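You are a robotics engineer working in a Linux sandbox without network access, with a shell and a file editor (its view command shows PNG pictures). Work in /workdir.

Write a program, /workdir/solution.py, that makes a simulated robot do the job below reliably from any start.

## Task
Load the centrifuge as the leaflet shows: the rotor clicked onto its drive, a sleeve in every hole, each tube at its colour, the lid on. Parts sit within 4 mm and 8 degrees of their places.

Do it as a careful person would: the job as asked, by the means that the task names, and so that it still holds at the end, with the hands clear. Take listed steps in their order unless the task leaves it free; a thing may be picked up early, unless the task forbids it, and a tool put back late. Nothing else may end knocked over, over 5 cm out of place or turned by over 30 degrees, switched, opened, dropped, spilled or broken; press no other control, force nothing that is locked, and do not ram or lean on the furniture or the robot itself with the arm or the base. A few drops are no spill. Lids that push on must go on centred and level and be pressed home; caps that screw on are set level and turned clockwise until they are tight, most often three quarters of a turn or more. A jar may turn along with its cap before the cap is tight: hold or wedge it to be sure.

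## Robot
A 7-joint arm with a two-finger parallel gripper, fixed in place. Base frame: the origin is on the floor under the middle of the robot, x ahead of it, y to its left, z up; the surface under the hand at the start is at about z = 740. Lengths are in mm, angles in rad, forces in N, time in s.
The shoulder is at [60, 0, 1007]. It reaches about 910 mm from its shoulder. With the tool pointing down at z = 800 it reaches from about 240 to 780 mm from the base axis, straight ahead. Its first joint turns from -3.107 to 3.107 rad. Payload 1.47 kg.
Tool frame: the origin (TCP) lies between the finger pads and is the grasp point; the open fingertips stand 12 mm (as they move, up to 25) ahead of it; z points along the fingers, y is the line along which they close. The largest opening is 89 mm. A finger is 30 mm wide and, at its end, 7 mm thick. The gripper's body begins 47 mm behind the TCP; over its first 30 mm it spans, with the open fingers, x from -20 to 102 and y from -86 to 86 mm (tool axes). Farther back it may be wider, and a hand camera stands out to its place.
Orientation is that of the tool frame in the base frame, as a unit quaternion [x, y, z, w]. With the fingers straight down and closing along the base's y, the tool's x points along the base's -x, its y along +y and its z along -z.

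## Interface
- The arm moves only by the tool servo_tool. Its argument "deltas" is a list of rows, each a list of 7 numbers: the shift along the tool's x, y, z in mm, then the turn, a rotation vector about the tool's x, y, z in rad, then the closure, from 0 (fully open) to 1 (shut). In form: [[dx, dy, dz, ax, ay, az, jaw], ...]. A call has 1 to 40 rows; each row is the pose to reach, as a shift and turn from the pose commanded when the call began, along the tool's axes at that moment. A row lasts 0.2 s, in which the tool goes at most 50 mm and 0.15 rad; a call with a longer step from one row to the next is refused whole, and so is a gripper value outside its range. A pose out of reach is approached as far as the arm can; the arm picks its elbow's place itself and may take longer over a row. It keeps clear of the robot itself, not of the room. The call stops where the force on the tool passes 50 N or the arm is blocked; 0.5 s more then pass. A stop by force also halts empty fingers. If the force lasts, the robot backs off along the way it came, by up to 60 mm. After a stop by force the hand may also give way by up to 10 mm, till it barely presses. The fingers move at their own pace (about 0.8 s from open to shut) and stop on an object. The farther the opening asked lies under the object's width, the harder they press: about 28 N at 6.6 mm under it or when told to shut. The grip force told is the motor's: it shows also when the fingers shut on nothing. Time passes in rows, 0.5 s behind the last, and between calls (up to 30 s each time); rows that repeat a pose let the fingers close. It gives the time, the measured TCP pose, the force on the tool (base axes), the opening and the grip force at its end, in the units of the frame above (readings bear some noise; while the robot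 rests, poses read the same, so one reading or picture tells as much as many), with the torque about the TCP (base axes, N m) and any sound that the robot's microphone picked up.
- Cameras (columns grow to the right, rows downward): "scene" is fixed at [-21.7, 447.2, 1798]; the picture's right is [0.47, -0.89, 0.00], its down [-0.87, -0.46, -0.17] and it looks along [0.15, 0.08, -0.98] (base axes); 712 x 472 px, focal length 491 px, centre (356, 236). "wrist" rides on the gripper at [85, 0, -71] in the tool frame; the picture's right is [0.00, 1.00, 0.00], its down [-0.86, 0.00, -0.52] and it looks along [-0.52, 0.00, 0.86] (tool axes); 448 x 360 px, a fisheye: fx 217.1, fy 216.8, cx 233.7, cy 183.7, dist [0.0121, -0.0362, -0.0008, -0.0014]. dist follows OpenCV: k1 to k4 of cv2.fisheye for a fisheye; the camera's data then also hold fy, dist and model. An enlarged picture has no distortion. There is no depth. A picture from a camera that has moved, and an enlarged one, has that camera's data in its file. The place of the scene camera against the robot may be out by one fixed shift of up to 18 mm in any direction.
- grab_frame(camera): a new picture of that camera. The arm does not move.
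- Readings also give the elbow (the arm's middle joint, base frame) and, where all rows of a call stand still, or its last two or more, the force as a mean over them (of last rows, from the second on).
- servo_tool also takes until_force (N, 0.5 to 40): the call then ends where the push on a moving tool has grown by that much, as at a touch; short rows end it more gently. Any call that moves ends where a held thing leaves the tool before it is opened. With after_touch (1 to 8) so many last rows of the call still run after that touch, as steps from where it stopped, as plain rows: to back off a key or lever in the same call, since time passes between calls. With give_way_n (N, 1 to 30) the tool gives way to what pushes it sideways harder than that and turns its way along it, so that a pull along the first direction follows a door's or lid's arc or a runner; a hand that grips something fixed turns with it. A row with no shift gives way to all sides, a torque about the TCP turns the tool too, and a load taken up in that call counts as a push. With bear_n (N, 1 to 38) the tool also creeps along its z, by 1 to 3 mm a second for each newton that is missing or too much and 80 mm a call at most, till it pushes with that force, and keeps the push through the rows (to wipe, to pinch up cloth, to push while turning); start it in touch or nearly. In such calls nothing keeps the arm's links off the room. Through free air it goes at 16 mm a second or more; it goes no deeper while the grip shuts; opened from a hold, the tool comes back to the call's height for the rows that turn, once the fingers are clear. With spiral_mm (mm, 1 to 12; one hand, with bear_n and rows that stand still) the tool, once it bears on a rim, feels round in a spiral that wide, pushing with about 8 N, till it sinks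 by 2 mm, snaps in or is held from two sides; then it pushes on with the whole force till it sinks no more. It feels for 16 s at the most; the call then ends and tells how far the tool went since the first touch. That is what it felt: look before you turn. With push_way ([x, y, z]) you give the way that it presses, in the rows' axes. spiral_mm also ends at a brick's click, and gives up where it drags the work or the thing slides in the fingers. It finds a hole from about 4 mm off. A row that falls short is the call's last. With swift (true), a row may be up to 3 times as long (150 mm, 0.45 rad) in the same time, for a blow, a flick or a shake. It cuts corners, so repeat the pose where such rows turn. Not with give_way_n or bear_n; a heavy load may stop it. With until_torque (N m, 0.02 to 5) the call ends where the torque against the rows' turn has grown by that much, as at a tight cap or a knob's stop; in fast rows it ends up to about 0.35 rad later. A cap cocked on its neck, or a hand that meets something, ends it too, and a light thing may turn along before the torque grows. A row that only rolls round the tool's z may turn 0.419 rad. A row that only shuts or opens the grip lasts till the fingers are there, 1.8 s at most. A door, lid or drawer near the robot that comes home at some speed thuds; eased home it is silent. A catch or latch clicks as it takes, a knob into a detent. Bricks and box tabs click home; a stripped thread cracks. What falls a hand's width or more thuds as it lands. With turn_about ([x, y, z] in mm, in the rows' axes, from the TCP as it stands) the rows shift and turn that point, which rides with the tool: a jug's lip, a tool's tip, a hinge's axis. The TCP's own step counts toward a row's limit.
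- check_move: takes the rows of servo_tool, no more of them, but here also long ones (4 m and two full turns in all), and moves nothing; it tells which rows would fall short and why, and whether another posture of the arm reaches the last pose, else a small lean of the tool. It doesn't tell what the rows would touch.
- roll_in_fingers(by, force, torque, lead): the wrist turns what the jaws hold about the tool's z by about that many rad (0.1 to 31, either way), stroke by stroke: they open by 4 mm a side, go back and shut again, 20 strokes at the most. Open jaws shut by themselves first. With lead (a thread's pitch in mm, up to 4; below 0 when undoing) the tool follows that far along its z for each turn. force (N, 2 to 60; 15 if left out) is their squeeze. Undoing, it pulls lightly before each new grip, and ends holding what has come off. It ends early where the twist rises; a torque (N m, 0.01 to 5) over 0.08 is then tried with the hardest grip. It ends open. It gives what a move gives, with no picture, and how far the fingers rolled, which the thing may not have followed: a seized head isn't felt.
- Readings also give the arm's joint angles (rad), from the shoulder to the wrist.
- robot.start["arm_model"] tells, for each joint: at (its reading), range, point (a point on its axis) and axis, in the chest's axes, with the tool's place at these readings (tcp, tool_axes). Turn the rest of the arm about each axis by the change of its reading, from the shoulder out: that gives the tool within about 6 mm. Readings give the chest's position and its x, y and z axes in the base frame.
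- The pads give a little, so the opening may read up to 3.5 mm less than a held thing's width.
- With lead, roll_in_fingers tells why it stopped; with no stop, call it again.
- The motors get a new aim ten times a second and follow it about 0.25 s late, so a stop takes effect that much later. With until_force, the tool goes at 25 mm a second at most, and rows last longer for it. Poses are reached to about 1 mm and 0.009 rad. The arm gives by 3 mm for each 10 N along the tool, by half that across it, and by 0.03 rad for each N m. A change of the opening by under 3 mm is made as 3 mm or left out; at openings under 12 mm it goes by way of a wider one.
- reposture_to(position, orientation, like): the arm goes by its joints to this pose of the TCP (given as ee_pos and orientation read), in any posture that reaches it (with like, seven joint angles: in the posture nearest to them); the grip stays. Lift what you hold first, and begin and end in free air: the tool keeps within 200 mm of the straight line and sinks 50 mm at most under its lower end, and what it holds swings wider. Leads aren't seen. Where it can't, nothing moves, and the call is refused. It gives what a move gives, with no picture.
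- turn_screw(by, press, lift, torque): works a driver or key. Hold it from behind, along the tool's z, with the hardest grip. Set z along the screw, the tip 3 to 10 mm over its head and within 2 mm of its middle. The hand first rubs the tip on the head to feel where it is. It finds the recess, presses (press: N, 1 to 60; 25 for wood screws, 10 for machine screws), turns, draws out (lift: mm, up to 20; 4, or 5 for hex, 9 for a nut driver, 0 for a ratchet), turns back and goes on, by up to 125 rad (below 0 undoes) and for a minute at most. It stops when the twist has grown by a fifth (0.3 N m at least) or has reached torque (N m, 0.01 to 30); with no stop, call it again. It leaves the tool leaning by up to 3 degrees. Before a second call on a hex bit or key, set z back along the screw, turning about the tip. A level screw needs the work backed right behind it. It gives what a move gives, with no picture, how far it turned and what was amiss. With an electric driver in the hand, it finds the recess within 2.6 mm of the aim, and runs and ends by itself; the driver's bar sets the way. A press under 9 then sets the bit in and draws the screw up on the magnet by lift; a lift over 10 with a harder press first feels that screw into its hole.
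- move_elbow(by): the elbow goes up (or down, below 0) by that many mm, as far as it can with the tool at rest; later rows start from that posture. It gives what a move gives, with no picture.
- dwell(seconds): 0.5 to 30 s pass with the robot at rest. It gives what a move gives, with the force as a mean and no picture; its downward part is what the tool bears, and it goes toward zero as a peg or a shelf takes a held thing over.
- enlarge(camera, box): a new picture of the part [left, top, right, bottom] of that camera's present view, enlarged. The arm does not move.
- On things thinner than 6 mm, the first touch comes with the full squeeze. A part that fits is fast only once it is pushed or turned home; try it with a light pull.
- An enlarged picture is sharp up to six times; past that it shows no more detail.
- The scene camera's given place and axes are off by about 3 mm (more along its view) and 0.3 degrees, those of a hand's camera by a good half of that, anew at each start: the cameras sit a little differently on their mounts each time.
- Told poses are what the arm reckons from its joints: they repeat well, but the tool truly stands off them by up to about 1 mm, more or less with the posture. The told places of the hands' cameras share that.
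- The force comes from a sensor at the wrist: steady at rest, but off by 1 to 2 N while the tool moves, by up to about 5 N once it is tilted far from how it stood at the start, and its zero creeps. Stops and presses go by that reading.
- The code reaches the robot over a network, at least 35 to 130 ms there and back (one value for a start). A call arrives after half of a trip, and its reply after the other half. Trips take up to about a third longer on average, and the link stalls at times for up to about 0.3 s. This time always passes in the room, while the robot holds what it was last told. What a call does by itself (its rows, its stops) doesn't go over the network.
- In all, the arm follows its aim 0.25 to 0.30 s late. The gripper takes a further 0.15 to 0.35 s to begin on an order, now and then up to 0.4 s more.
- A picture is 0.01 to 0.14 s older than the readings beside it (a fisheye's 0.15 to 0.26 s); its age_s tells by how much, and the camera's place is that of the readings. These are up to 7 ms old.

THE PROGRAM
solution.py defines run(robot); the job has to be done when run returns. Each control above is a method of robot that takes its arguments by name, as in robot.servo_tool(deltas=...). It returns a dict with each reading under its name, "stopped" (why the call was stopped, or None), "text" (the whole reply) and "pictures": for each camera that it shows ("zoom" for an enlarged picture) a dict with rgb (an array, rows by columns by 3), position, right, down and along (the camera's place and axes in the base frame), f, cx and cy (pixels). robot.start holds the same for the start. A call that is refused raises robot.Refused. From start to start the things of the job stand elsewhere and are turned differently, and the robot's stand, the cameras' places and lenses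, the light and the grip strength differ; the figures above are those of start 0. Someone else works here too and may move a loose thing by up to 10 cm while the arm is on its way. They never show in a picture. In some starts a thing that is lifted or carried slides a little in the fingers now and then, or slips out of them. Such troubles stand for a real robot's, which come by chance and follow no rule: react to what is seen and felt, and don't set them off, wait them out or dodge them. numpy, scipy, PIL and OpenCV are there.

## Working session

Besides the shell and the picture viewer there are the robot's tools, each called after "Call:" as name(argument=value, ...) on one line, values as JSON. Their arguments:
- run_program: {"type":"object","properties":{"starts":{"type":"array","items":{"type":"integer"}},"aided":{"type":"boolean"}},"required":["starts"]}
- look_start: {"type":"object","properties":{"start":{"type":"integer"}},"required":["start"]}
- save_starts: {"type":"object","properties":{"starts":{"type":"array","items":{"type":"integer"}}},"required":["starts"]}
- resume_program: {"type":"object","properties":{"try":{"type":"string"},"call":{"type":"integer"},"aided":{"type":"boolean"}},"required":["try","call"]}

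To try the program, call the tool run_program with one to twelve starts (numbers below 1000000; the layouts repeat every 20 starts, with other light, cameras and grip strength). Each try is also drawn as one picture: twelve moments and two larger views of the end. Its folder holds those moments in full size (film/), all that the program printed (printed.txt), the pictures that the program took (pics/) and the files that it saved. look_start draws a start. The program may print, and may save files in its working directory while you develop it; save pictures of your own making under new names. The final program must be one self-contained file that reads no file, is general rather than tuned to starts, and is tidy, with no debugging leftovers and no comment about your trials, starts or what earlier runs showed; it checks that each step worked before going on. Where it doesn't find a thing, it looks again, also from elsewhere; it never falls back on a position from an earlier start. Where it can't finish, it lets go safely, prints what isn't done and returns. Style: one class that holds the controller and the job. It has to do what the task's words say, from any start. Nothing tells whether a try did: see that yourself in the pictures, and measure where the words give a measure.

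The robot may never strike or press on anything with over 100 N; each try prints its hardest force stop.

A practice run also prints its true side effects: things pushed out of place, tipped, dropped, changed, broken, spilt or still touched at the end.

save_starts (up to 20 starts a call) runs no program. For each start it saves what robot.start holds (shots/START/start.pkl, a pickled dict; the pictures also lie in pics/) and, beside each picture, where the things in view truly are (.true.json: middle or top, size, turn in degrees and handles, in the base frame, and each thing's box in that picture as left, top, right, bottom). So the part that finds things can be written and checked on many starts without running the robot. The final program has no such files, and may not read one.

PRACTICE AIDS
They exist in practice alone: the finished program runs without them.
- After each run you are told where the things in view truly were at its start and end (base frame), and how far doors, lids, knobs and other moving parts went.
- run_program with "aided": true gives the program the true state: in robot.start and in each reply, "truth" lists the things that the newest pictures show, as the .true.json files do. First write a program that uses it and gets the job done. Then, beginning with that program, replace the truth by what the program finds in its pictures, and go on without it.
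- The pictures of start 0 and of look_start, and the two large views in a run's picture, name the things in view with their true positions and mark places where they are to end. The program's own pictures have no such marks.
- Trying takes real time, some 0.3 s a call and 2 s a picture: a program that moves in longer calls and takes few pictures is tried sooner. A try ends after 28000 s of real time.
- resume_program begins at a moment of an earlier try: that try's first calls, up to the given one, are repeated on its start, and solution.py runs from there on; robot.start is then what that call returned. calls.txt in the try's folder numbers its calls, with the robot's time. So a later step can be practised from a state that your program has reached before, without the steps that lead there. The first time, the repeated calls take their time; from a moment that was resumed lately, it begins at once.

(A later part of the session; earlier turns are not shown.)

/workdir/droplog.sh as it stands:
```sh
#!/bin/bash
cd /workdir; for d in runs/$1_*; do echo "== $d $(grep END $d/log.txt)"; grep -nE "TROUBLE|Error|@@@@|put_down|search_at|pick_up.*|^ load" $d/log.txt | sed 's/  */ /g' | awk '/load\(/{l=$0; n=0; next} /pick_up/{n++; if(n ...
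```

Call:
run_program(starts=[69,70,71,72,74], aided=true)

```text
start 69: the program ran to its end; ended at 604 s after 399 calls; force stops 0; side effects: none; picture: runs/035_start69/film.png
truly, at the start (base frame, mm): tube sleeve middle [255.0, 25.0, 771.0], turned -124.0 degrees; red sample tube middle [514.0, -31.0, 785.0], turned -88.0 degrees; tube sleeve middle [302.0, 105.0, 771.0], turned 170.0 degrees; yellow sample tube middle [464.0, 14.0, 785.0], turned -88.0 degrees; tube sleeve middle [273.0, -57.0, 771.0], turned 34.0 degrees; blue sample tube middle [467.0, -78.0, 785.0], turned -88.0 degrees; tube sleeve middle [416.0, 12.0, 775.0], turned -88.0 degrees; red sample tube middle [466.0, -32.0, 785.0], turned -88.0 degrees; tube sleeve middle [418.0, -34.0, 775.0], turned -88.0 degrees; yellow sample tube middle [515.0, -77.0, 785.0], turned -88.0 degrees; tube sleeve middle [419.0, -80.0, 775.0], turned -88.0 degrees; blue sample tube middle [512.0, 15.0, 785.0], turned -88.0 degrees; centrifuge lid middle [540.0, 403.0, 777.0], turned -87.0 degrees; centrifuge rotor middle [328.0, 383.0, 761.0], turned 179.0 degrees; centrifuge tube rack middle [442.0, -33.0, 755.0], turned -88.0 degrees; bench centrifuge middle [445.0, 175.0, 796.0], turned -90.0 degrees
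truly, at the end (base frame, mm): centrifuge lid middle [445.0, 176.0, 882.0], turned -87.0 degrees; bench centrifuge middle [445.0, 175.0, 796.0], turned -90.0 degrees; centrifuge tube rack middle [441.0, -33.0, 755.0], turned -88.0 degrees; leaflet middle [783.0, 258.0, 873.0], turned -93.0 degrees

start 70: the program ran to its end; ended at 803 s after 513 calls; force stops 0; side effects: none; picture: runs/035_start70/film.png
truly, at the start (base frame, mm): tube sleeve middle [212.0, 331.0, 771.0], turned 0.0 degrees; red sample tube middle [580.0, 377.0, 785.0], turned -50.0 degrees; tube sleeve middle [470.0, 284.0, 775.0], turned -50.0 degrees; yellow sample tube middle [513.0, 381.0, 785.0], turned -50.0 degrees; tube sleeve middle [432.0, 230.0, 771.0], turned 82.0 degrees; blue sample tube middle [573.0, 311.0, 785.0], turned -50.0 degrees; tube sleeve middle [477.0, 350.0, 775.0], turned -50.0 degrees; red sample tube middle [543.0, 346.0, 785.0], turned -50.0 degrees; tube sleeve middle [506.0, 315.0, 775.0], turned -50.0 degrees; yellow sample tube middle [609.0, 342.0, 785.0], turned -50.0 degrees; tube sleeve middle [536.0, 280.0, 775.0], turned -50.0 degrees; blue sample tube middle [550.0, 412.0, 785.0], turned -50.0 degrees; centrifuge lid middle [250.0, 658.0, 777.0], turned -41.0 degrees; centrifuge rotor middle [112.0, 498.0, 761.0], turned -40.0 degrees; centrifuge tube rack middle [525.0, 331.0, 755.0], turned -50.0 degrees; bench centrifuge middle [332.0, 438.0, 796.0], turned -45.0 degrees
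truly, at the end (base frame, mm): centrifuge lid middle [333.0, 439.0, 882.0], turned -42.0 degrees; bench centrifuge middle [332.0, 438.0, 796.0], turned -45.0 degrees; centrifuge tube rack middle [524.0, 330.0, 755.0], turned -50.0 degrees; leaflet middle [607.0, 681.0, 873.0], turned -44.0 degrees

start 71: the program ran to its end; ended at 162 s after 104 calls; force stops 0; side effects: none; picture: runs/035_start71/film.png
truly, at the start (base frame, mm): tube sleeve middle [327.0, 208.0, 771.0], turned 161.0 degrees; red sample tube middle [576.0, 18.0, 785.0], turned -94.0 degrees; tube sleeve middle [336.0, 68.0, 771.0], turned 24.0 degrees; yellow sample tube middle [531.0, 67.0, 785.0], turned -94.0 degrees; tube sleeve middle [343.0, -47.0, 771.0], turned 85.0 degrees; blue sample tube middle [525.0, -25.0, 785.0], turned -94.0 degrees; tube sleeve middle [483.0, 70.0, 775.0], turned -94.0 degrees; red sample tube middle [528.0, 21.0, 785.0], turned -94.0 degrees; tube sleeve middle [480.0, 24.0, 775.0], turned -94.0 degrees; yellow sample tube middle [573.0, -28.0, 785.0], turned -94.0 degrees; tube sleeve middle [478.0, -22.0, 775.0], turned -94.0 degrees; blue sample tube middle [579.0, 64.0, 785.0], turned -94.0 degrees; centrifuge lid middle [610.0, 452.0, 777.0], turned -90.0 degrees; centrifuge rotor middle [396.0, 447.0, 761.0], turned 77.0 degrees; black banana plug middle [356.0, 564.0, 747.0], turned -90.0 degrees; black banana plug middle [356.0, 608.0, 747.0], turned -90.0 degrees
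truly, at the end (base frame, mm): tube sleeve middle [327.0, 208.0, 771.0], turned 161.0 degrees; red sample tube middle [576.0, 18.0, 785.0], turned -94.0 degrees; tube sleeve middle [336.0, 68.0, 771.0], turned 24.0 degrees; yellow sample tube middle [531.0, 67.0, 785.0], turned -94.0 degrees; tube sleeve middle [343.0, -47.0, 771.0], turned 85.0 degrees; blue sample tube middle [525.0, -25.0, 785.0], turned -94.0 degrees; tube sleeve middle [483.0, 70.0, 775.0], turned -94.0 degrees; red sample tube middle [528.0, 21.0, 785.0], turned -94.0 degrees; tube sleeve middle [480.0, 24.0, 775.0], turned -94.0 degrees; yellow sample tube middle [573.0, -28.0, 785.0], turned -94.0 degrees; tube sleeve middle [478.0, -22.0, 775.0], turned -94.0 degrees; blue sample tube middle [579.0, 64.0, 785.0], turned -94.0 degrees; centrifuge lid middle [610.0, 452.0, 777.0], turned -90.0 degrees; centrifuge rotor middle [458.0, 310.0, 873.0], turned 77.0 degrees; tin lid middle [460.0, -240.0, 757.0], turned -90.0 degrees; centrifuge tube rack middle [504.0, 22.0, 755.0], turned -94.0 degrees
Not done: the rotor, the sleeves, the red tubes, the yellow tubes, the blue tubes, the lid; no rotor was found that the hand can take.

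start 72: the program ran to its end; ended at 920 s after 583 calls; force stops 0; side effects: none; picture: runs/035_start72/film.png
truly, at the start (base frame, mm): tube sleeve middle [453.0, 217.0, 771.0], turned 145.0 degrees; red sample tube middle [690.0, 84.0, 785.0], turned -87.0 degrees; tube sleeve middle [437.0, 119.0, 771.0], turned -42.0 degrees; yellow sample tube middle [640.0, 128.0, 785.0], turned -87.0 degrees; tube sleeve middle [490.0, 57.0, 771.0], turned -11.0 degrees; blue sample tube middle [645.0, 36.0, 785.0], turned -87.0 degrees; tube sleeve middle [592.0, 126.0, 775.0], turned -87.0 degrees; red sample tube middle [642.0, 82.0, 785.0], turned -87.0 degrees; tube sleeve middle [594.0, 80.0, 775.0], turned -87.0 degrees; yellow sample tube middle [693.0, 38.0, 785.0], turned -87.0 degrees; tube sleeve middle [597.0, 34.0, 775.0], turned -87.0 degrees; blue sample tube middle [688.0, 130.0, 785.0], turned -87.0 degrees; centrifuge lid middle [694.0, 490.0, 777.0], turned 91.0 degrees; centrifuge rotor middle [479.0, 486.0, 761.0], turned -95.0 degrees; centrifuge tube rack middle [618.0, 81.0, 755.0], turned -87.0 degrees
truly, at the end (base frame, mm): tube sleeve middle [595.0, 333.0, 830.0], turned 84.0 degrees; red sample tube middle [595.0, 327.0, 842.0], turned 59.0 degrees; tube sleeve middle [645.0, 304.0, 831.0], turned -175.0 degrees; yellow sample tube middle [640.0, 250.0, 842.0], turned -88.0 degrees; tube sleeve middle [545.0, 246.0, 830.0], turned -161.0 degrees; blue sample tube middle [609.0, 209.0, 875.0], turned -96.0 degrees; tube sleeve middle [545.0, 304.0, 831.0], turned -59.0 degrees; red sample tube middle [595.0, 224.0, 842.0], turned 12.0 degrees; tube sleeve middle [595.0, 218.0, 830.0], turned -46.0 degrees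; yellow sample tube middle [550.0, 301.0, 842.0], turned 62.0 degrees; tube sleeve middle [645.0, 247.0, 830.0], turned -114.0 degrees; blue sample tube middle [640.0, 301.0, 842.0], turned 165.0 degrees; centrifuge lid middle [694.0, 490.0, 777.0], turned 91.0 degrees; centrifuge rotor middle [595.0, 275.0, 836.0], turned -90.0 degrees; centrifuge tube rack middle [617.0, 81.0, 755.0], turned -87.0 degrees; tin lid middle [560.0, -190.0, 757.0], turned -90.0 degrees
Not done: the blue tubes, the lid; no blue tube was found that the hand can take.

start 74: the program ran to its end; ended at 2245 s after 1172 calls; force stops 0; side effects: none; picture: runs/035_start74/film.png
truly, at the start (base frame, mm): tube sleeve middle [429.0, 127.0, 771.0], turned 101.0 degrees; red sample tube middle [675.0, 69.0, 785.0], turned -84.0 degrees; tube sleeve middle [532.0, 54.0, 775.0], turned -84.0 degrees; yellow sample tube middle [623.0, 110.0, 785.0], turned -84.0 degrees; tube sleeve middle [422.0, 72.0, 771.0], turned 2.0 degrees; blue sample tube middle [632.0, 19.0, 785.0], turned -84.0 degrees; tube sleeve middle [575.0, 105.0, 775.0], turned -84.0 degrees; red sample tube middle [628.0, 64.0, 785.0], turned -84.0 degrees; tube sleeve middle [580.0, 59.0, 775.0], turned -84.0 degrees; yellow sample tube middle [680.0, 24.0, 785.0], turned -84.0 degrees; tube sleeve middle [585.0, 14.0, 775.0], turned -84.0 degrees; blue sample tube middle [670.0, 115.0, 785.0], turned -84.0 degrees; centrifuge lid middle [699.0, 476.0, 777.0], turned -91.0 degrees; centrifuge rotor middle [488.0, 490.0, 761.0], turned -99.0 degrees; bench centrifuge middle [595.0, 275.0, 796.0], turned -90.0 degrees; centrifuge tube rack middle [604.0, 62.0, 755.0], turned -84.0 degrees
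truly, at the end (base frame, mm): tube sleeve middle [595.0, 333.0, 830.0], turned 136.0 degrees; red sample tube middle [676.0, 69.0, 785.0], turned -84.0 degrees; tube sleeve middle [646.0, 305.0, 831.0], turned -123.0 degrees; yellow sample tube middle [623.0, 110.0, 785.0], turned -84.0 degrees; tube sleeve middle [422.0, 72.0, 771.0], turned 2.0 degrees; blue sample tube middle [633.0, 19.0, 785.0], turned -84.0 degrees; tube sleeve middle [616.0, 292.0, 862.0], turned 47.0 degrees; red sample tube middle [628.0, 64.0, 785.0], turned -84.0 degrees; tube sleeve middle [555.0, 54.0, 780.0], turned -94.0 degrees; yellow sample tube middle [681.0, 24.0, 785.0], turned -84.0 degrees; tube sleeve middle [645.0, 246.0, 830.0], turned -8.0 degrees; blue sample tube middle [671.0, 115.0, 785.0], turned -84.0 degrees; centrifuge lid middle [699.0, 476.0, 777.0], turned -91.0 degrees; centrifuge rotor middle [595.0, 275.0, 836.0], turned -90.0 degrees; centrifuge tube rack middle [604.0, 62.0, 755.0], turned -84.0 degrees; bench centrifuge middle [595.0, 275.0, 796.0], turned -90.0 degrees
Not done: the sleeves, the red tubes, the yellow tubes, the blue tubes, the lid; the sleeve: it would not go into its hole.
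```

```bash
cd /workdir && ./droplog.sh 035 34 | sed "s/np.str_//; s/\(0\.[0-9][0-9]\)[0-9]*/\1/" | grep -vE "LIES $|it left|pick_up" | cut -c1-150
```

```text
== runs/035_start69  END t 603.8 calls 399
> 119: load(sleeve, 1)
134: @@@@@@ DROP sleeve (('rise'), 0.97) [416.8 -34.8 968.5]
138: @@@@@@ LIES tube sleeve [424.0, -26.0, 782.0] tilt88
S> 291: load(sleeve, 5)
309: @@@@@@ DROP sleeve (('carry'), 0.41) [425.8 27.6 970.4]
S327: !!!!!! TROUBLE it is not where it was
S== runs/035_start70  END t 803.2 calls 513
> 203: load(sleeve, 3)
219: @@@@@@ DROP sleeve (('rise'), 0.52) [506. 314.9 926.1]
223: @@@@@@ LIES tube sleeve [485.0, 299.0, 780.0] tilt90
S> 487: load(blue, 1)
505: @@@@@@ DROP blue (('carry'), 0.75) [ 385.9 433.3 1011. ]
509: @@@@@@ LIES blue sample tube [502.0, 523.0, 749.0] tilt89
SSSSSS> 603: load(blue, 4)
618: @@@@@@ DROP blue (('rise'), 0.66) [529.9 525.7 949.9]
622: @@@@@@ LIES blue sample tube [627.0, 499.0, 748.0] tilt89
S642: !!!!!! TROUBLE the fingers did not get it
652: !!!!!! TROUBLE it is not where it was
670: !!!!!! TROUBLE the hand has no room to put it in
673: !!!!!! TROUBLE the hand has no room to put it in
674: put_down(<blue [341.9 472.5 879.3] ax[ 11 41 -91]>)
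S== runs/035_start71  END t 162.0 calls 104
> 27: load(rotor, None)
58: @@@@@@ DROP rotor (('carry'), 0.62) [455.9 309.7 943.7]
SSSSSSSSSSSSSSSSS== runs/035_start72  END t 920.3 calls 581
> 120: load(sleeve, 1)
135: @@@@@@ DROP sleeve (('lift'), 0.50) [437. 117.8 843.6]
S> 183: load(sleeve, 2)
198: @@@@@@ DROP sleeve (('rise'), 0.56) [593.7 78.8 929.3]
202: @@@@@@ LIES tube sleeve [561.0, 60.0, 782.0] tilt87
S> 409: load(red, 3)
427: @@@@@@ DROP red (('carry'), 0.72) [ 607.9 224. 1011.3]
431: @@@@@@ LIES red sample tube [615.0, 234.0, 861.0] tilt86
S> 575: load(blue, 1)
589: @@@@@@ DROP blue (('lift'), 0.40) [644.1 35.4 859. ]
S> 638: load(blue, 4)
656: @@@@@@ DROP blue (('carry'), 0.69) [ 611.9 202.3 1010.7]
660: @@@@@@ LIES blue sample tube [609.0, 209.0, 875.0] tilt22
SSSSSSSSSSSSSSSSS== runs/035_start74  END t 2244.5 calls 1171
> 155: load(sleeve, 2)
175: @@@@@@ DROP sleeve (('carry'), 0.83) [600.7 243.3 971.1]
179: @@@@@@ LIES tube sleeve [615.0, 258.0, 860.0] tilt80
SSSSSSSSSSSSSSSSS369: !!!!!! TROUBLE it would not go into its hole
SSSSSSSSSSSSSSSSS571: !!!!!! TROUBLE it would not go into its hole
631: !!!!!! TROUBLE it would not go into its hole
632: put_down(<sleeve [634.9 252.5 858.9] ax[ 37 -21 -91]>)
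S739: !!!!!! TROUBLE it would not go into its hole
744: !!!!!! TROUBLE the arm fell short
745: put_down(<sleeve [634.9 252.5 858.9] ax[ 37 -21 -91]>)
754: !!!!!! TROUBLE the arm fell short
755: put_down(<sleeve [634.9 252.5 858.9] ax[ 37 -21 -91]>)
S838: !!!!!! TROUBLE it would not go into its hole
890: !!!!!! TROUBLE it would not go into its hole
891: put_down(<sleeve [634.9 252.5 858.9] ax[ 37 -21 -91]>)
S973: !!!!!! TROUBLE it would not go into its hole
1024: !!!!!! TROUBLE it would not go into its hole
1025: put_down(<sleeve [634.9 252.5 858.9] ax[ 37 -21 -91]>)
S1120: !!!!!! TROUBLE it would not go into its hole
1173: !!!!!! TROUBLE it would not go into its hole
1174: put_down(<sleeve [634.9 252.5 858.9] ax[ 37 -21 -91]>)
S1267: !!!!!! TROUBLE it would not go into its hole
1325: !!!!!! TROUBLE it would not go into its hole
1326: !!!!!! TROUBLE the sleeve: it would not go into its hole
1327: put_down()
```

```bash
cd /workdir && cp -r src keep/src_v4 2>/dev/null; cat build.sh; ./build.sh final; wc -l solution.py; awk 'length>120' solution.py | head; sed -n 1,420p solution.py
```

```text
#!/bin/bash
# build.sh dev [extra.py] | final
cd /workdir
if [ "$1" = final ]; then cat src/10_head.py src/20_vision.py src/30_robot.py > solution.py
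else cat src/10_head.py src/20_vision.py src/30_robot.py src/dev_wrap.py $2 > solution.py; fi
python3 -m py_compile solution.py && wc -l solution.py
1349 solution.py
1349 solution.py
"""Load a bench centrifuge: the rotor, six sleeves, six tubes by colour, the lid.

Things are found by fitting their known outlines to the edges in enlarged wrist pictures.
A thing's pose is the middle of its top and axes whose z runs from the top to the foot.
Lengths are in mm, angles in rad, forces in N, all in the base frame unless noted.
"""
from contextlib import suppress

import cv2
import numpy as np
from scipy import ndimage
from scipy.spatial.transform import Rotation

_, Y, Z = np.eye(3)
UP = Z
UPRIGHT = np.diag([1.0, -1.0, -1.0])
TABLE = 740.0
COLOURS = ("red", "yellow", "blue")                      # in the leaflet's order
RODS = ("sleeve",) + COLOURS
NAMES = dict(rotor="rotor", sleeve="sleeve", lid="lid", **{colour: colour + " tube" for colour in COLOURS})
HUES = {"red": (-1.0, 14.0), "yellow": (49.0, 12.0), "blue": (219.0, 21.0)}     # middle, half width

BOWL_TOP, BOWL_INNER, BOWL_OUTER = TABLE + 112.0, 89.3, 95.6
KEY_TOP, KEY_HALF = TABLE + 93.0, (5.5, 2.5)             # the flat end of the drive
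HOLE_CIRCLE, HOLE_BELOW, HOLE_TILT, RING_RADII = 50.0, 9.0, np.radians(25.0), (12.2, 16.0)
LID_PROFILE = np.array([[94.5, 67.0], [94.5, 65.0], [83.0, 36.0]])     # radius, depth
RACK_DEPTH, RACK_FLOOR = 26.0, 4.0
SWELL = 0.5                                              # pixels by which edges may be off their place

# count: how many there are; head: the radius that the fingers take; pinch: how far under the top they
# take it; rest: the height of the top where it stands at first; seat: that height when it is loaded
# (for sleeves and tubes over the rotor's face); mouth: where their foot enters.
SLEEVE = dict(count=6, length=62.0, head=13.0, head_length=12.0, body=10.5, pinch=6.0, rest=TABLE + 64.0,
              seat=12.0, mouth=0.0, bore=9.5, foot=2.5, channel="dark")
TUBE = dict(count=2, length=82.0, head=8.8, head_length=15.5, body=7.8, pinch=9.0, rest=TABLE + 86.0,
            seat=34.5, mouth=12.0, band=27.5, foot=6.0, channel="colour")
SHAPES = dict(
    sleeve=SLEEVE, red=TUBE, yellow=TUBE, blue=TUBE,
    rotor=dict(count=1, length=42.0, head=15.0, body=82.0, pinch=9.0, rest=TABLE + 42.0, seat=TABLE + 117.0,
               entry=20.0, channel="chroma"),
    lid=dict(count=1, length=74.0, head=13.0, body=95.0, pinch=8.0, rest=TABLE + 74.0, seat=TABLE + 179.0,
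             entry=7.0, channel="dark"),
    bowl=dict(length=112.0, body=100.0, rest=BOWL_TOP, channel="bright"),
    key=dict(rest=KEY_TOP, channel="colour"))

FULL_OPENING, FINGER_TIP, FINGER_HALF_WIDTH = 89.0, 24.5, 15.0
CAMERA_PLACE, CAMERA_PITCH = np.array([85.0, 0.0, -71.0]), 0.544      # in the tool frame
COLUMN_RADIUS = 80.0                                     # the robot's own foot
HOVER = 40.0                                             # last look, over a grasp
LEAD_IN = 22.0                                           # last look, before a foot enters its place
SPINS = np.linspace(-np.pi, np.pi, 24, endpoint=False)
SEARCH_HALF = 152.0                                      # half the width that one search covers

# A grip: the tool's pitch against the thing; where on the pads it is pinched (x, and how far from the
# tips); and at what share of its length, if not at its head. A lying thing is taken with the pads' lower corner.
KNOB_GRIPS, ROD_GRIPS = ([(pitch, np.clip(-20.0 * np.sin(pitch), -8.0, 8.0), 7.0, 0.0) for pitch in pitches]
                         for pitches in ((0.0, 0.2, 0.44, 0.65, -0.44), (-0.2, 0.0, -0.44, 0.2, 0.44, -0.65, 0.65)))
LOW_GRIPS = [(side * pitch, 10.0 * side * np.sign(np.cos(pitch)), 5.0, share) for share in (0.0, 0.5, 0.8)
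             for side in (-1, 1) for pitch in (0.8, 0.6, 1.0, 1.2, 1.4, 1.7, 2.0, 2.3)]


# ---------------------------------------------------------------- geometry

def dot(a, b):
    return np.einsum("...i,...i->...", a, b)[..., None]


def unit(v):
    v = np.asarray(v, float)
    return v / np.maximum(np.sqrt(dot(v, v)), 1e-9)


def across(v, axis):
    """The part of v that is square to a unit axis."""
    return v - dot(v, axis) * axis


def heading(angle):
    angle = np.asarray(angle, float)
    return np.stack([np.cos(angle), np.sin(angle), np.zeros_like(angle)], -1)


def bearing(v):
    return np.arctan2(v[..., 1], v[..., 0])


def apart(a, b):
    """Distance seen from above."""
    return np.linalg.norm((a - b)[..., :2], axis=-1)


def at_height(point, z):
    return np.array([point[0], point[1], z])


def turn(vector):
    vector = np.array(vector, float)
    return Rotation.from_rotvec(vector.reshape(-1, 3)).as_matrix().reshape(vector.shape + (3,))


def turn_vector(matrix):
    return Rotation.from_matrix(matrix).as_rotvec()


def frame(z, x):
    """Axes with this z, and x as near to the given one as it can be."""
    z = unit(z)
    x = unit(across(x, z))
    return np.stack(np.broadcast_arrays(x, np.cross(z, x), z), -1)


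def lattice(*axes):
    return np.stack(np.meshgrid(*axes, indexing="ij"), -1).reshape(-1, len(axes)).astype(float)


def span(half, step):
    return np.linspace(-half, half, 2 * round(half / step) + 1)


def thing(kind, top, axes=UPRIGHT, sunk=0.0, fallen=False):
    """sunk: how much of its length is hidden in a hole; fallen: it does not stand as such things do."""
    return dict(kind=kind, top=np.array(top, float), axes=np.array(axes, float), sunk=sunk, fallen=fallen)


def spine(part, count=20):
    """Points on a thing's axis, from its top to its foot."""
    return part["top"] + np.outer(np.linspace(0, SHAPES[part["kind"]]["length"], count), part["axes"][:, 2])


def middle_of(part):
    return spine(part, 3)[1]


def overlap(part, other):
    return np.linalg.norm(spine(part)[:, None] - spine(other), axis=-1).min() < 12.0


def ground_of(part):
    """The height of the surface that a thing lies on, or stands in."""
    tilt = np.hypot(*part["axes"][:2, 2])
    return spine(part)[:, 2].min() + (part["sunk"] if tilt < 0.1 else -tilt * SHAPES[part["kind"]]["body"])


def hole_frame(top, axes, index):
    """A hole of a rotor at this pose: its middle in the face, and axes whose z points into it."""
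    out = heading(index * np.pi / 3)
    into = out * np.sin(HOLE_TILT) + Z * np.cos(HOLE_TILT)
    return top + axes @ (out * HOLE_CIRCLE + Z * HOLE_BELOW), axes @ frame(into, out)


def sunk_by(part, depth):
    """The same pose, farther along its own axis."""
    return dict(part, top=part["top"] + depth * part["axes"][:, 2])


def seat_in(rotor, kind, index):
    """Where a sleeve or tube sits in a hole of the rotor."""
    shape = SHAPES[kind]
    sunk = shape["length"] - shape["seat"] + shape["mouth"]
    return sunk_by(thing(kind, *hole_frame(rotor["top"], rotor["axes"], index), sunk), -shape["seat"])


def cylinders(part):
    """A thing as cylinders: (top, axis, length, radius)."""
    shape, top, axis = SHAPES[part["kind"]], part["top"], part["axes"][:, 2]
    if part["kind"] in RODS:
        return [(top, axis, shape["head_length"], shape["head"]),
                (top, axis, shape["length"] - part["sunk"], shape["body"])]
    if part["kind"] == "rotor":
        faces = [hole_frame(top, part["axes"], index) for index in range(6)]
        return [(top, axis, shape["length"], shape["head"])] + [(at, hole[:, 2], 12.0, 33.0) for at, hole in faces]
    if part["kind"] == "lid":
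        return [(top, axis, 22.0, shape["head"]), (top + 21.0 * axis, axis, 53.0, 40.0),
                (top + 26.0 * axis, axis, 48.0, shape["body"])]
    return [(top, axis, shape["length"], shape["body"], BOWL_INNER)]


def gap_to(points, top, axis, length, radius, hollow=-np.inf):
    """How far points lie outside a cylinder."""
    offsets = points - top
    depth = offsets @ axis
    out = np.sqrt(np.maximum(np.einsum("...i,...i", offsets, offsets) - depth ** 2, 0))
    side = np.maximum(out - radius, hollow - out)
    end = np.abs(depth - length / 2) - length / 2
    return np.hypot(np.maximum(side, 0), np.maximum(end, 0)) + np.minimum(np.maximum(side, end), 0)


def hull_of(cylinder, margin):
    top, axis, length, radius = cylinder[:4]
    ring = heading(np.linspace(0, 2 * np.pi, 16)) @ frame(axis, [0.6, 0.7, 0.1]).T * (radius + margin)
    return np.vstack([top + ring - margin * axis, top + ring + length * axis])


def hulls_of(parts, margin):
    return [hull_of(cylinder, margin) for part in parts for cylinder in cylinders(part)]


def finger_tip(opening):
    """The fingers swing on 55 mm links, so their tips draw back as they open."""
    return FINGER_TIP - 55.0 + np.sqrt(55.0 ** 2 - (opening / 2 - 9.0) ** 2)


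def hand_points(opening):
    """Points on the hand in the tool frame, and how much more room than a fingertip each needs."""
    pad, tip, width = opening / 2, finger_tip(opening), span(FINGER_HALF_WIDTH, 5.0)
    groups = [(lattice(width, [pad, pad + 7.0], tip - np.arange(0, 19, 6)), 0.0),
              (lattice(width[::2], [pad + 7.0], tip - np.arange(24, 43, 6)), 0.0),
              (lattice([-6.0, 0.0, 6.0], [pad + 15.0], tip - np.arange(7, 38, 6)), 0.0),
              (lattice([-10.0, 0.0, 10.0], [pad + 20.0], [tip - 43.0]), 1.0),
              (lattice(width[::2], [pad + 29.0], [tip - 58.0]), 4.0),
              (lattice([-20, 0, 20], [0, 25, 50, pad + 42.0], [-47.0, -77.0]), 6.0),
              (lattice([45, 70, 86, 102], [0, 18], [-47.0, -77.0]), 6.0),
              (lattice([0], [0], [-130.0, -190.0, -250.0]), 75.0)]
    points = np.vstack([group * [1, side, 1] for group, _ in groups for side in (-1, 1)])
    return points, np.concatenate([np.full(2 * len(group), room) for group, room in groups])


def hand_hulls(opening):
    """Convex pieces of the hand that hide things from its camera, in the tool frame."""
    pad, tip = opening / 2, finger_tip(opening)
    width = [-FINGER_HALF_WIDTH - 1, FINGER_HALF_WIDTH + 1]
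    pieces = [lattice(width, [pad - 0.8, pad + 8.5], [tip + 1.0, tip - 45.0]),
              lattice(width, [pad, pad + 13.0], [tip - 16.0, tip - 45.0]),
              np.vstack([lattice(width, [pad, pad + 19.0], [tip - 39.0]), lattice(width, [8.0, pad + 55.0], [-55.0])]),
              lattice([-25.0, 25.0], [0.0, 50.0], [-44.0, -60.0])]
    return [piece * [1, side, 1] for piece in pieces for side in (-1, 1)]


def grip_on(kind, pitch, offset, inset, share):
    """A thing's pose in the tool frame in this grip."""
    axes, depth = turn(-pitch * Y), max(SHAPES[kind]["pinch"], share * SHAPES[kind]["length"])
    return thing(kind, np.array([offset, 0.0, FINGER_TIP - inset]) - depth * axes[:, 2], axes)


def is_pinched(kind, opening):
    """Whether such a thing is between fingers that have stopped at this opening."""
    head, body = SHAPES[kind]["head"], SHAPES[kind]["body"]
    return 2 * min(head, body) - 4.5 < opening < 2 * head + 2.5


def centred(grip):
    """The fingers keep a thing's axis midway between them."""
    return thing(grip["kind"], grip["top"] * [1, 0, 1], frame(grip["axes"][:, 2] * [1, 0, 1], grip["axes"][:, 0]))


def finger_reach(grip):
    """How far down a held thing the fingers' farthest corner lies."""
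    corners = lattice([-FINGER_HALF_WIDTH, FINGER_HALF_WIDTH], [0.0], [FINGER_TIP])
    return ((corners - grip["top"]) @ grip["axes"][:, 2]).max()


def tool_poses(grip, goal, spins):
    """The tool's poses that have a gripped thing at a goal, spun about its axis by these angles."""
    axes = goal["axes"] @ turn(np.outer(spins, Z)) @ grip["axes"].T
    return goal["top"] - axes @ grip["top"], axes


# ---------------------------------------------------------------- the arm's joints

def arm_of(start):
    model, origin, chest = start["arm_model"], np.array(start["chest position"]), np.array(start["chest axes"])
    return dict(at=np.array(model["at"]), range=np.array(model["range"]), pivots=origin + model["point"] @ chest,
                shafts=unit(model["axis"] @ chest), tcp=origin + model["tcp"] @ chest,
                tool=Rotation.from_matrix((model["tool_axes"] @ chest).T).as_matrix())


def forward(arm, joints):
    """For rows of joint angles: the tool's place and axes, and each joint's pivot and shaft."""
    axes, shift, pivots, shafts = np.tile(np.eye(3), (len(joints), 1, 1)), np.zeros(3), [], []
    for pivot, shaft, angles in zip(arm["pivots"], arm["shafts"], (joints - arm["at"]).T):
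        pivots.append(axes @ pivot + shift)
        shafts.append(axes @ shaft)
        axes = axes @ turn(np.outer(angles, shaft))
        shift = pivots[-1] - axes @ pivot
    return axes @ arm["tcp"] + shift, axes @ arm["tool"], np.stack(pivots, 1), np.stack(shafts, 1)


def solve(arm, positions, axes):
    """Joint angles for tool poses, the elbow upright, and their margin to limits (below 0: out of reach)."""
    joints = np.tile([0.0, 0.1, 0.0, 1.6, 0.0, 1.4, 0.0], (len(positions), 1))
    joints[:, 0] = bearing(positions - arm["pivots"][0])
    joints[:, 6] = joints[:, 0] - bearing(axes[..., 0] + axes[..., 1] @ turn(Z * np.pi / 2))
    for _ in range(20):
        tcp, tool, pivots, shafts = forward(arm, joints)
        error = np.hstack([(positions - tcp) / 300, turn_vector(axes @ tool.swapaxes(1, 2))])
        slopes = np.concatenate([np.cross(shafts, tcp[:, None] - pivots) / 300, shafts], -1)
        slopes[:, 2] = 0
        step = (slopes @ np.linalg.solve(slopes.swapaxes(1, 2) @ slopes + 1e-3 * np.eye(6), error[..., None]))[..., 0]
        joints += step / np.maximum(np.abs(step).max(1, keepdims=True) / 0.5, 1)
    joints = (joints + np.pi) % (2 * np.pi) - np.pi
    margins = np.column_stack([joints - arm["range"][:, 0] - 0.1, arm["range"][:, 1] - joints - 0.1,
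                               joints[:, 3] - 0.65, np.abs(joints[:, 5]) - 0.05, 2.0 - np.abs(joints[:, 4])])
    return joints, np.where(np.linalg.norm(error, axis=1) < 3e-3, margins.min(1), -1.0)


# ---------------------------------------------------------------- pictures

def project(view, points):
    d = points - view["position"]
    scale = view["f"] / np.maximum(d @ view["along"], 1.0)
    return np.stack([view["cx"] + scale * (d @ view["right"]),
                     view["cy"] + scale * (d @ view["down"])], -1)


def sample(image, pixels):
    grid = (pixels.reshape(-1, pixels.shape[-2], 2) - 0.5).astype(np.float32)
    values = cv2.remap(image, grid, None, cv2.INTER_LINEAR, borderMode=cv2.BORDER_REPLICATE)
    return values.reshape(pixels.shape[:-1] + image.shape[2:])


def white_of(picture):
    """The camera's colour cast, from a picture that is mostly grey."""
    rgb = cv2.GaussianBlur(np.asarray(picture["rgb"], np.float32), (0, 0), 2.0)
    high, low = rgb.max(2), rgb.min(2)
    grey = (high - low < 0.3 * high) & (high > 50) & (high < 245)
    return np.median(rgb[grey] / rgb[grey].mean(1, keepdims=True), axis=0) if grey.any() else np.ones(3)


def develop(picture, white):
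    """Add to a picture the maps that the finders use."""
    view = dict(picture, white=white)
    rgb = np.minimum(picture["rgb"] / white / 255, 1 / white.max())
    rgb = cv2.GaussianBlur(rgb.astype(np.float32), (0, 0), 0.7)
    hue, saturation, value = cv2.split(cv2.cvtColor(rgb, cv2.COLOR_RGB2HSV))
    hue -= 11 * np.clip((rgb[..., 1] - 0.76) / 0.17, 0, 1) * (hue < 120)      # overexposed wood turns yellow
    vivid = np.clip((saturation - 0.17) / 0.17, 0, 1) * np.clip((value - 0.08) / 0.08, 0, 1)
    for name, (middle, width) in HUES.items():
        view[name] = vivid * np.clip((width + 3 - np.abs((hue - middle + 180) % 360 - 180)) / 6, 0, 1)
    view.update(colour=rgb, bright=rgb.mean(2), dark=-rgb.mean(2), chroma=value * saturation,
                free=np.pad(np.ones_like(hue)[3:-3, 3:-3], 3))
    return view


def masked(view, hulls):
    """The view without what lies behind these convex things."""
    free = view["free"].copy()
    for corners in hulls:
        cv2.fillConvexPoly(free, cv2.convexHull(project(view, corners).astype(np.int32)), 0)
    return dict(view, free=free)


# An outline is (points, tangents, outward, seen), each for a batch of poses.

def arc(centre, u, v, radius, angles, outward=1.0, seen=True):
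    cos, sin = np.cos(angles)[:, None], np.sin(angles)[:, None]
    u, v = u[..., None, :], v[..., None, :]
    points = centre[:, None] + radius * (cos * u + sin * v)
    if np.isscalar(outward):
        outward = outward * (cos * u + sin * v)
    return stroke(points, cos * v - sin * u, outward, seen)


def circle(centre, axes, radius, count, outward=1.0, seen=True):
    angles = np.linspace(0, 2 * np.pi, count, endpoint=False)
    return arc(centre, axes[..., 0], axes[..., 1], radius, angles, outward, seen)


def stroke(points, tangents, outward, seen=True):
    return (points, np.broadcast_to(tangents, points.shape), np.broadcast_to(outward, points.shape),
            np.broadcast_to(seen, points.shape[:-1]))


def join(pieces):
    return tuple(np.concatenate(part, 1) for part in zip(*pieces))


def rod_outline(part, top, axis, eye):
    shape, sunk = SHAPES[part["kind"]], part["sunk"]
    length, head, body, foot = shape["length"], shape["head"], shape["body"], shape["foot"]
    depth, side = dot(eye - top, axis), across(eye - top, axis)
    distance, u = np.linalg.norm(side, axis=-1, keepdims=True), unit(side)
    v = np.cross(axis, u)
    half = np.linspace(-1.25, 1.25, 14)
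    pieces = [arc(top + 0.4 * axis, u * np.sign(depth), v, head, half, -axis[:, None])]
    if "bore" in shape:
        pieces.append(circle(top, np.stack([u, v], -1), shape["bore"], 20, seen=depth < -0.15 * distance))
    lower = []
    if "band" in shape:
        lower += [arc(top + level * axis, u, v, radius, half, sign * axis[:, None], level < length - sunk)
                  for level, radius, sign in ((shape["head_length"], head, 1), (shape["band"], body, -1))]
    end = top + (length - foot) * axis
    points, tangents, _, _ = arc(end, u * np.sign(length - depth), v, body - foot, half)
    sight = unit(points - eye)
    out = unit(np.cross(sight, tangents))
    out = out * np.sign(dot(out, axis[:, None]))
    lower.append(stroke(points + foot * out, tangents, out, not sunk))
    for radius, steps in ((body, np.linspace(shape["head_length"] + 4, length - max(sunk, 8.0), 12)),
                          (head, np.linspace(1.5, shape["head_length"] - 1.5, 4))):
        lean = np.minimum(radius / distance, 1.0)
        for sign in (-1, 1):
            out = (lean * u + sign * np.sqrt(1 - lean ** 2) * v)[:, None]
            lower.append(stroke(top[:, None] + steps[:, None] * axis[:, None] + radius * out, axis[:, None], out,
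                                (steps <= length - sunk) & (steps[-1] > steps[0])))
    points, tangents, outward, seen = join(lower)
    level = dot(points - top[:, None], axis[:, None])
    for rim in (0.0, shape["head_length"]):                  # what the head hides
        share = (level - rim) / np.maximum(level - depth[:, None], 1e-6)
        miss = np.linalg.norm(across(points + share * (eye - points) - top[:, None], axis[:, None]), axis=-1)
        seen = seen & ((miss > head + 0.2) | (share[..., 0] <= 1e-6) | (share[..., 0] >= 1))
    return join(pieces + [(points, tangents, outward, seen)])


def rotor_outline(top, axes):
    holes = [hole_frame(top, axes, index) for index in range(6)]
    return join([circle(middle, hole, radius, 20, outward) for middle, hole in holes
                 for radius, outward in zip(RING_RADII, (-1.0, 1.0))])


def lid_outline(top, axes, eye):
    """The knob's top, and the dome where the sight grazes it."""
    _, tangents, outward, _ = circle(top, axes, 1.0, 90)
    axis, (radii, depths) = axes[:, None, :, 2], LID_PROFILE.T
    slopes = (radii - dot((eye - top)[:, None], outward)) / (depths - dot((eye - top)[:, None], axis))
    widest = slopes.argmax(-1)[..., None]
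    dome = top[:, None] + radii[widest] * outward + depths[widest] * axis
    knob = circle(top, axes, SHAPES["lid"]["head"], 36)
    in_front = dot(knob[2], unit(eye - top)[:, None])[..., 0] > 0.1
    return join([stroke(dome, tangents, outward), stroke(*knob[:3], ~in_front)])
```

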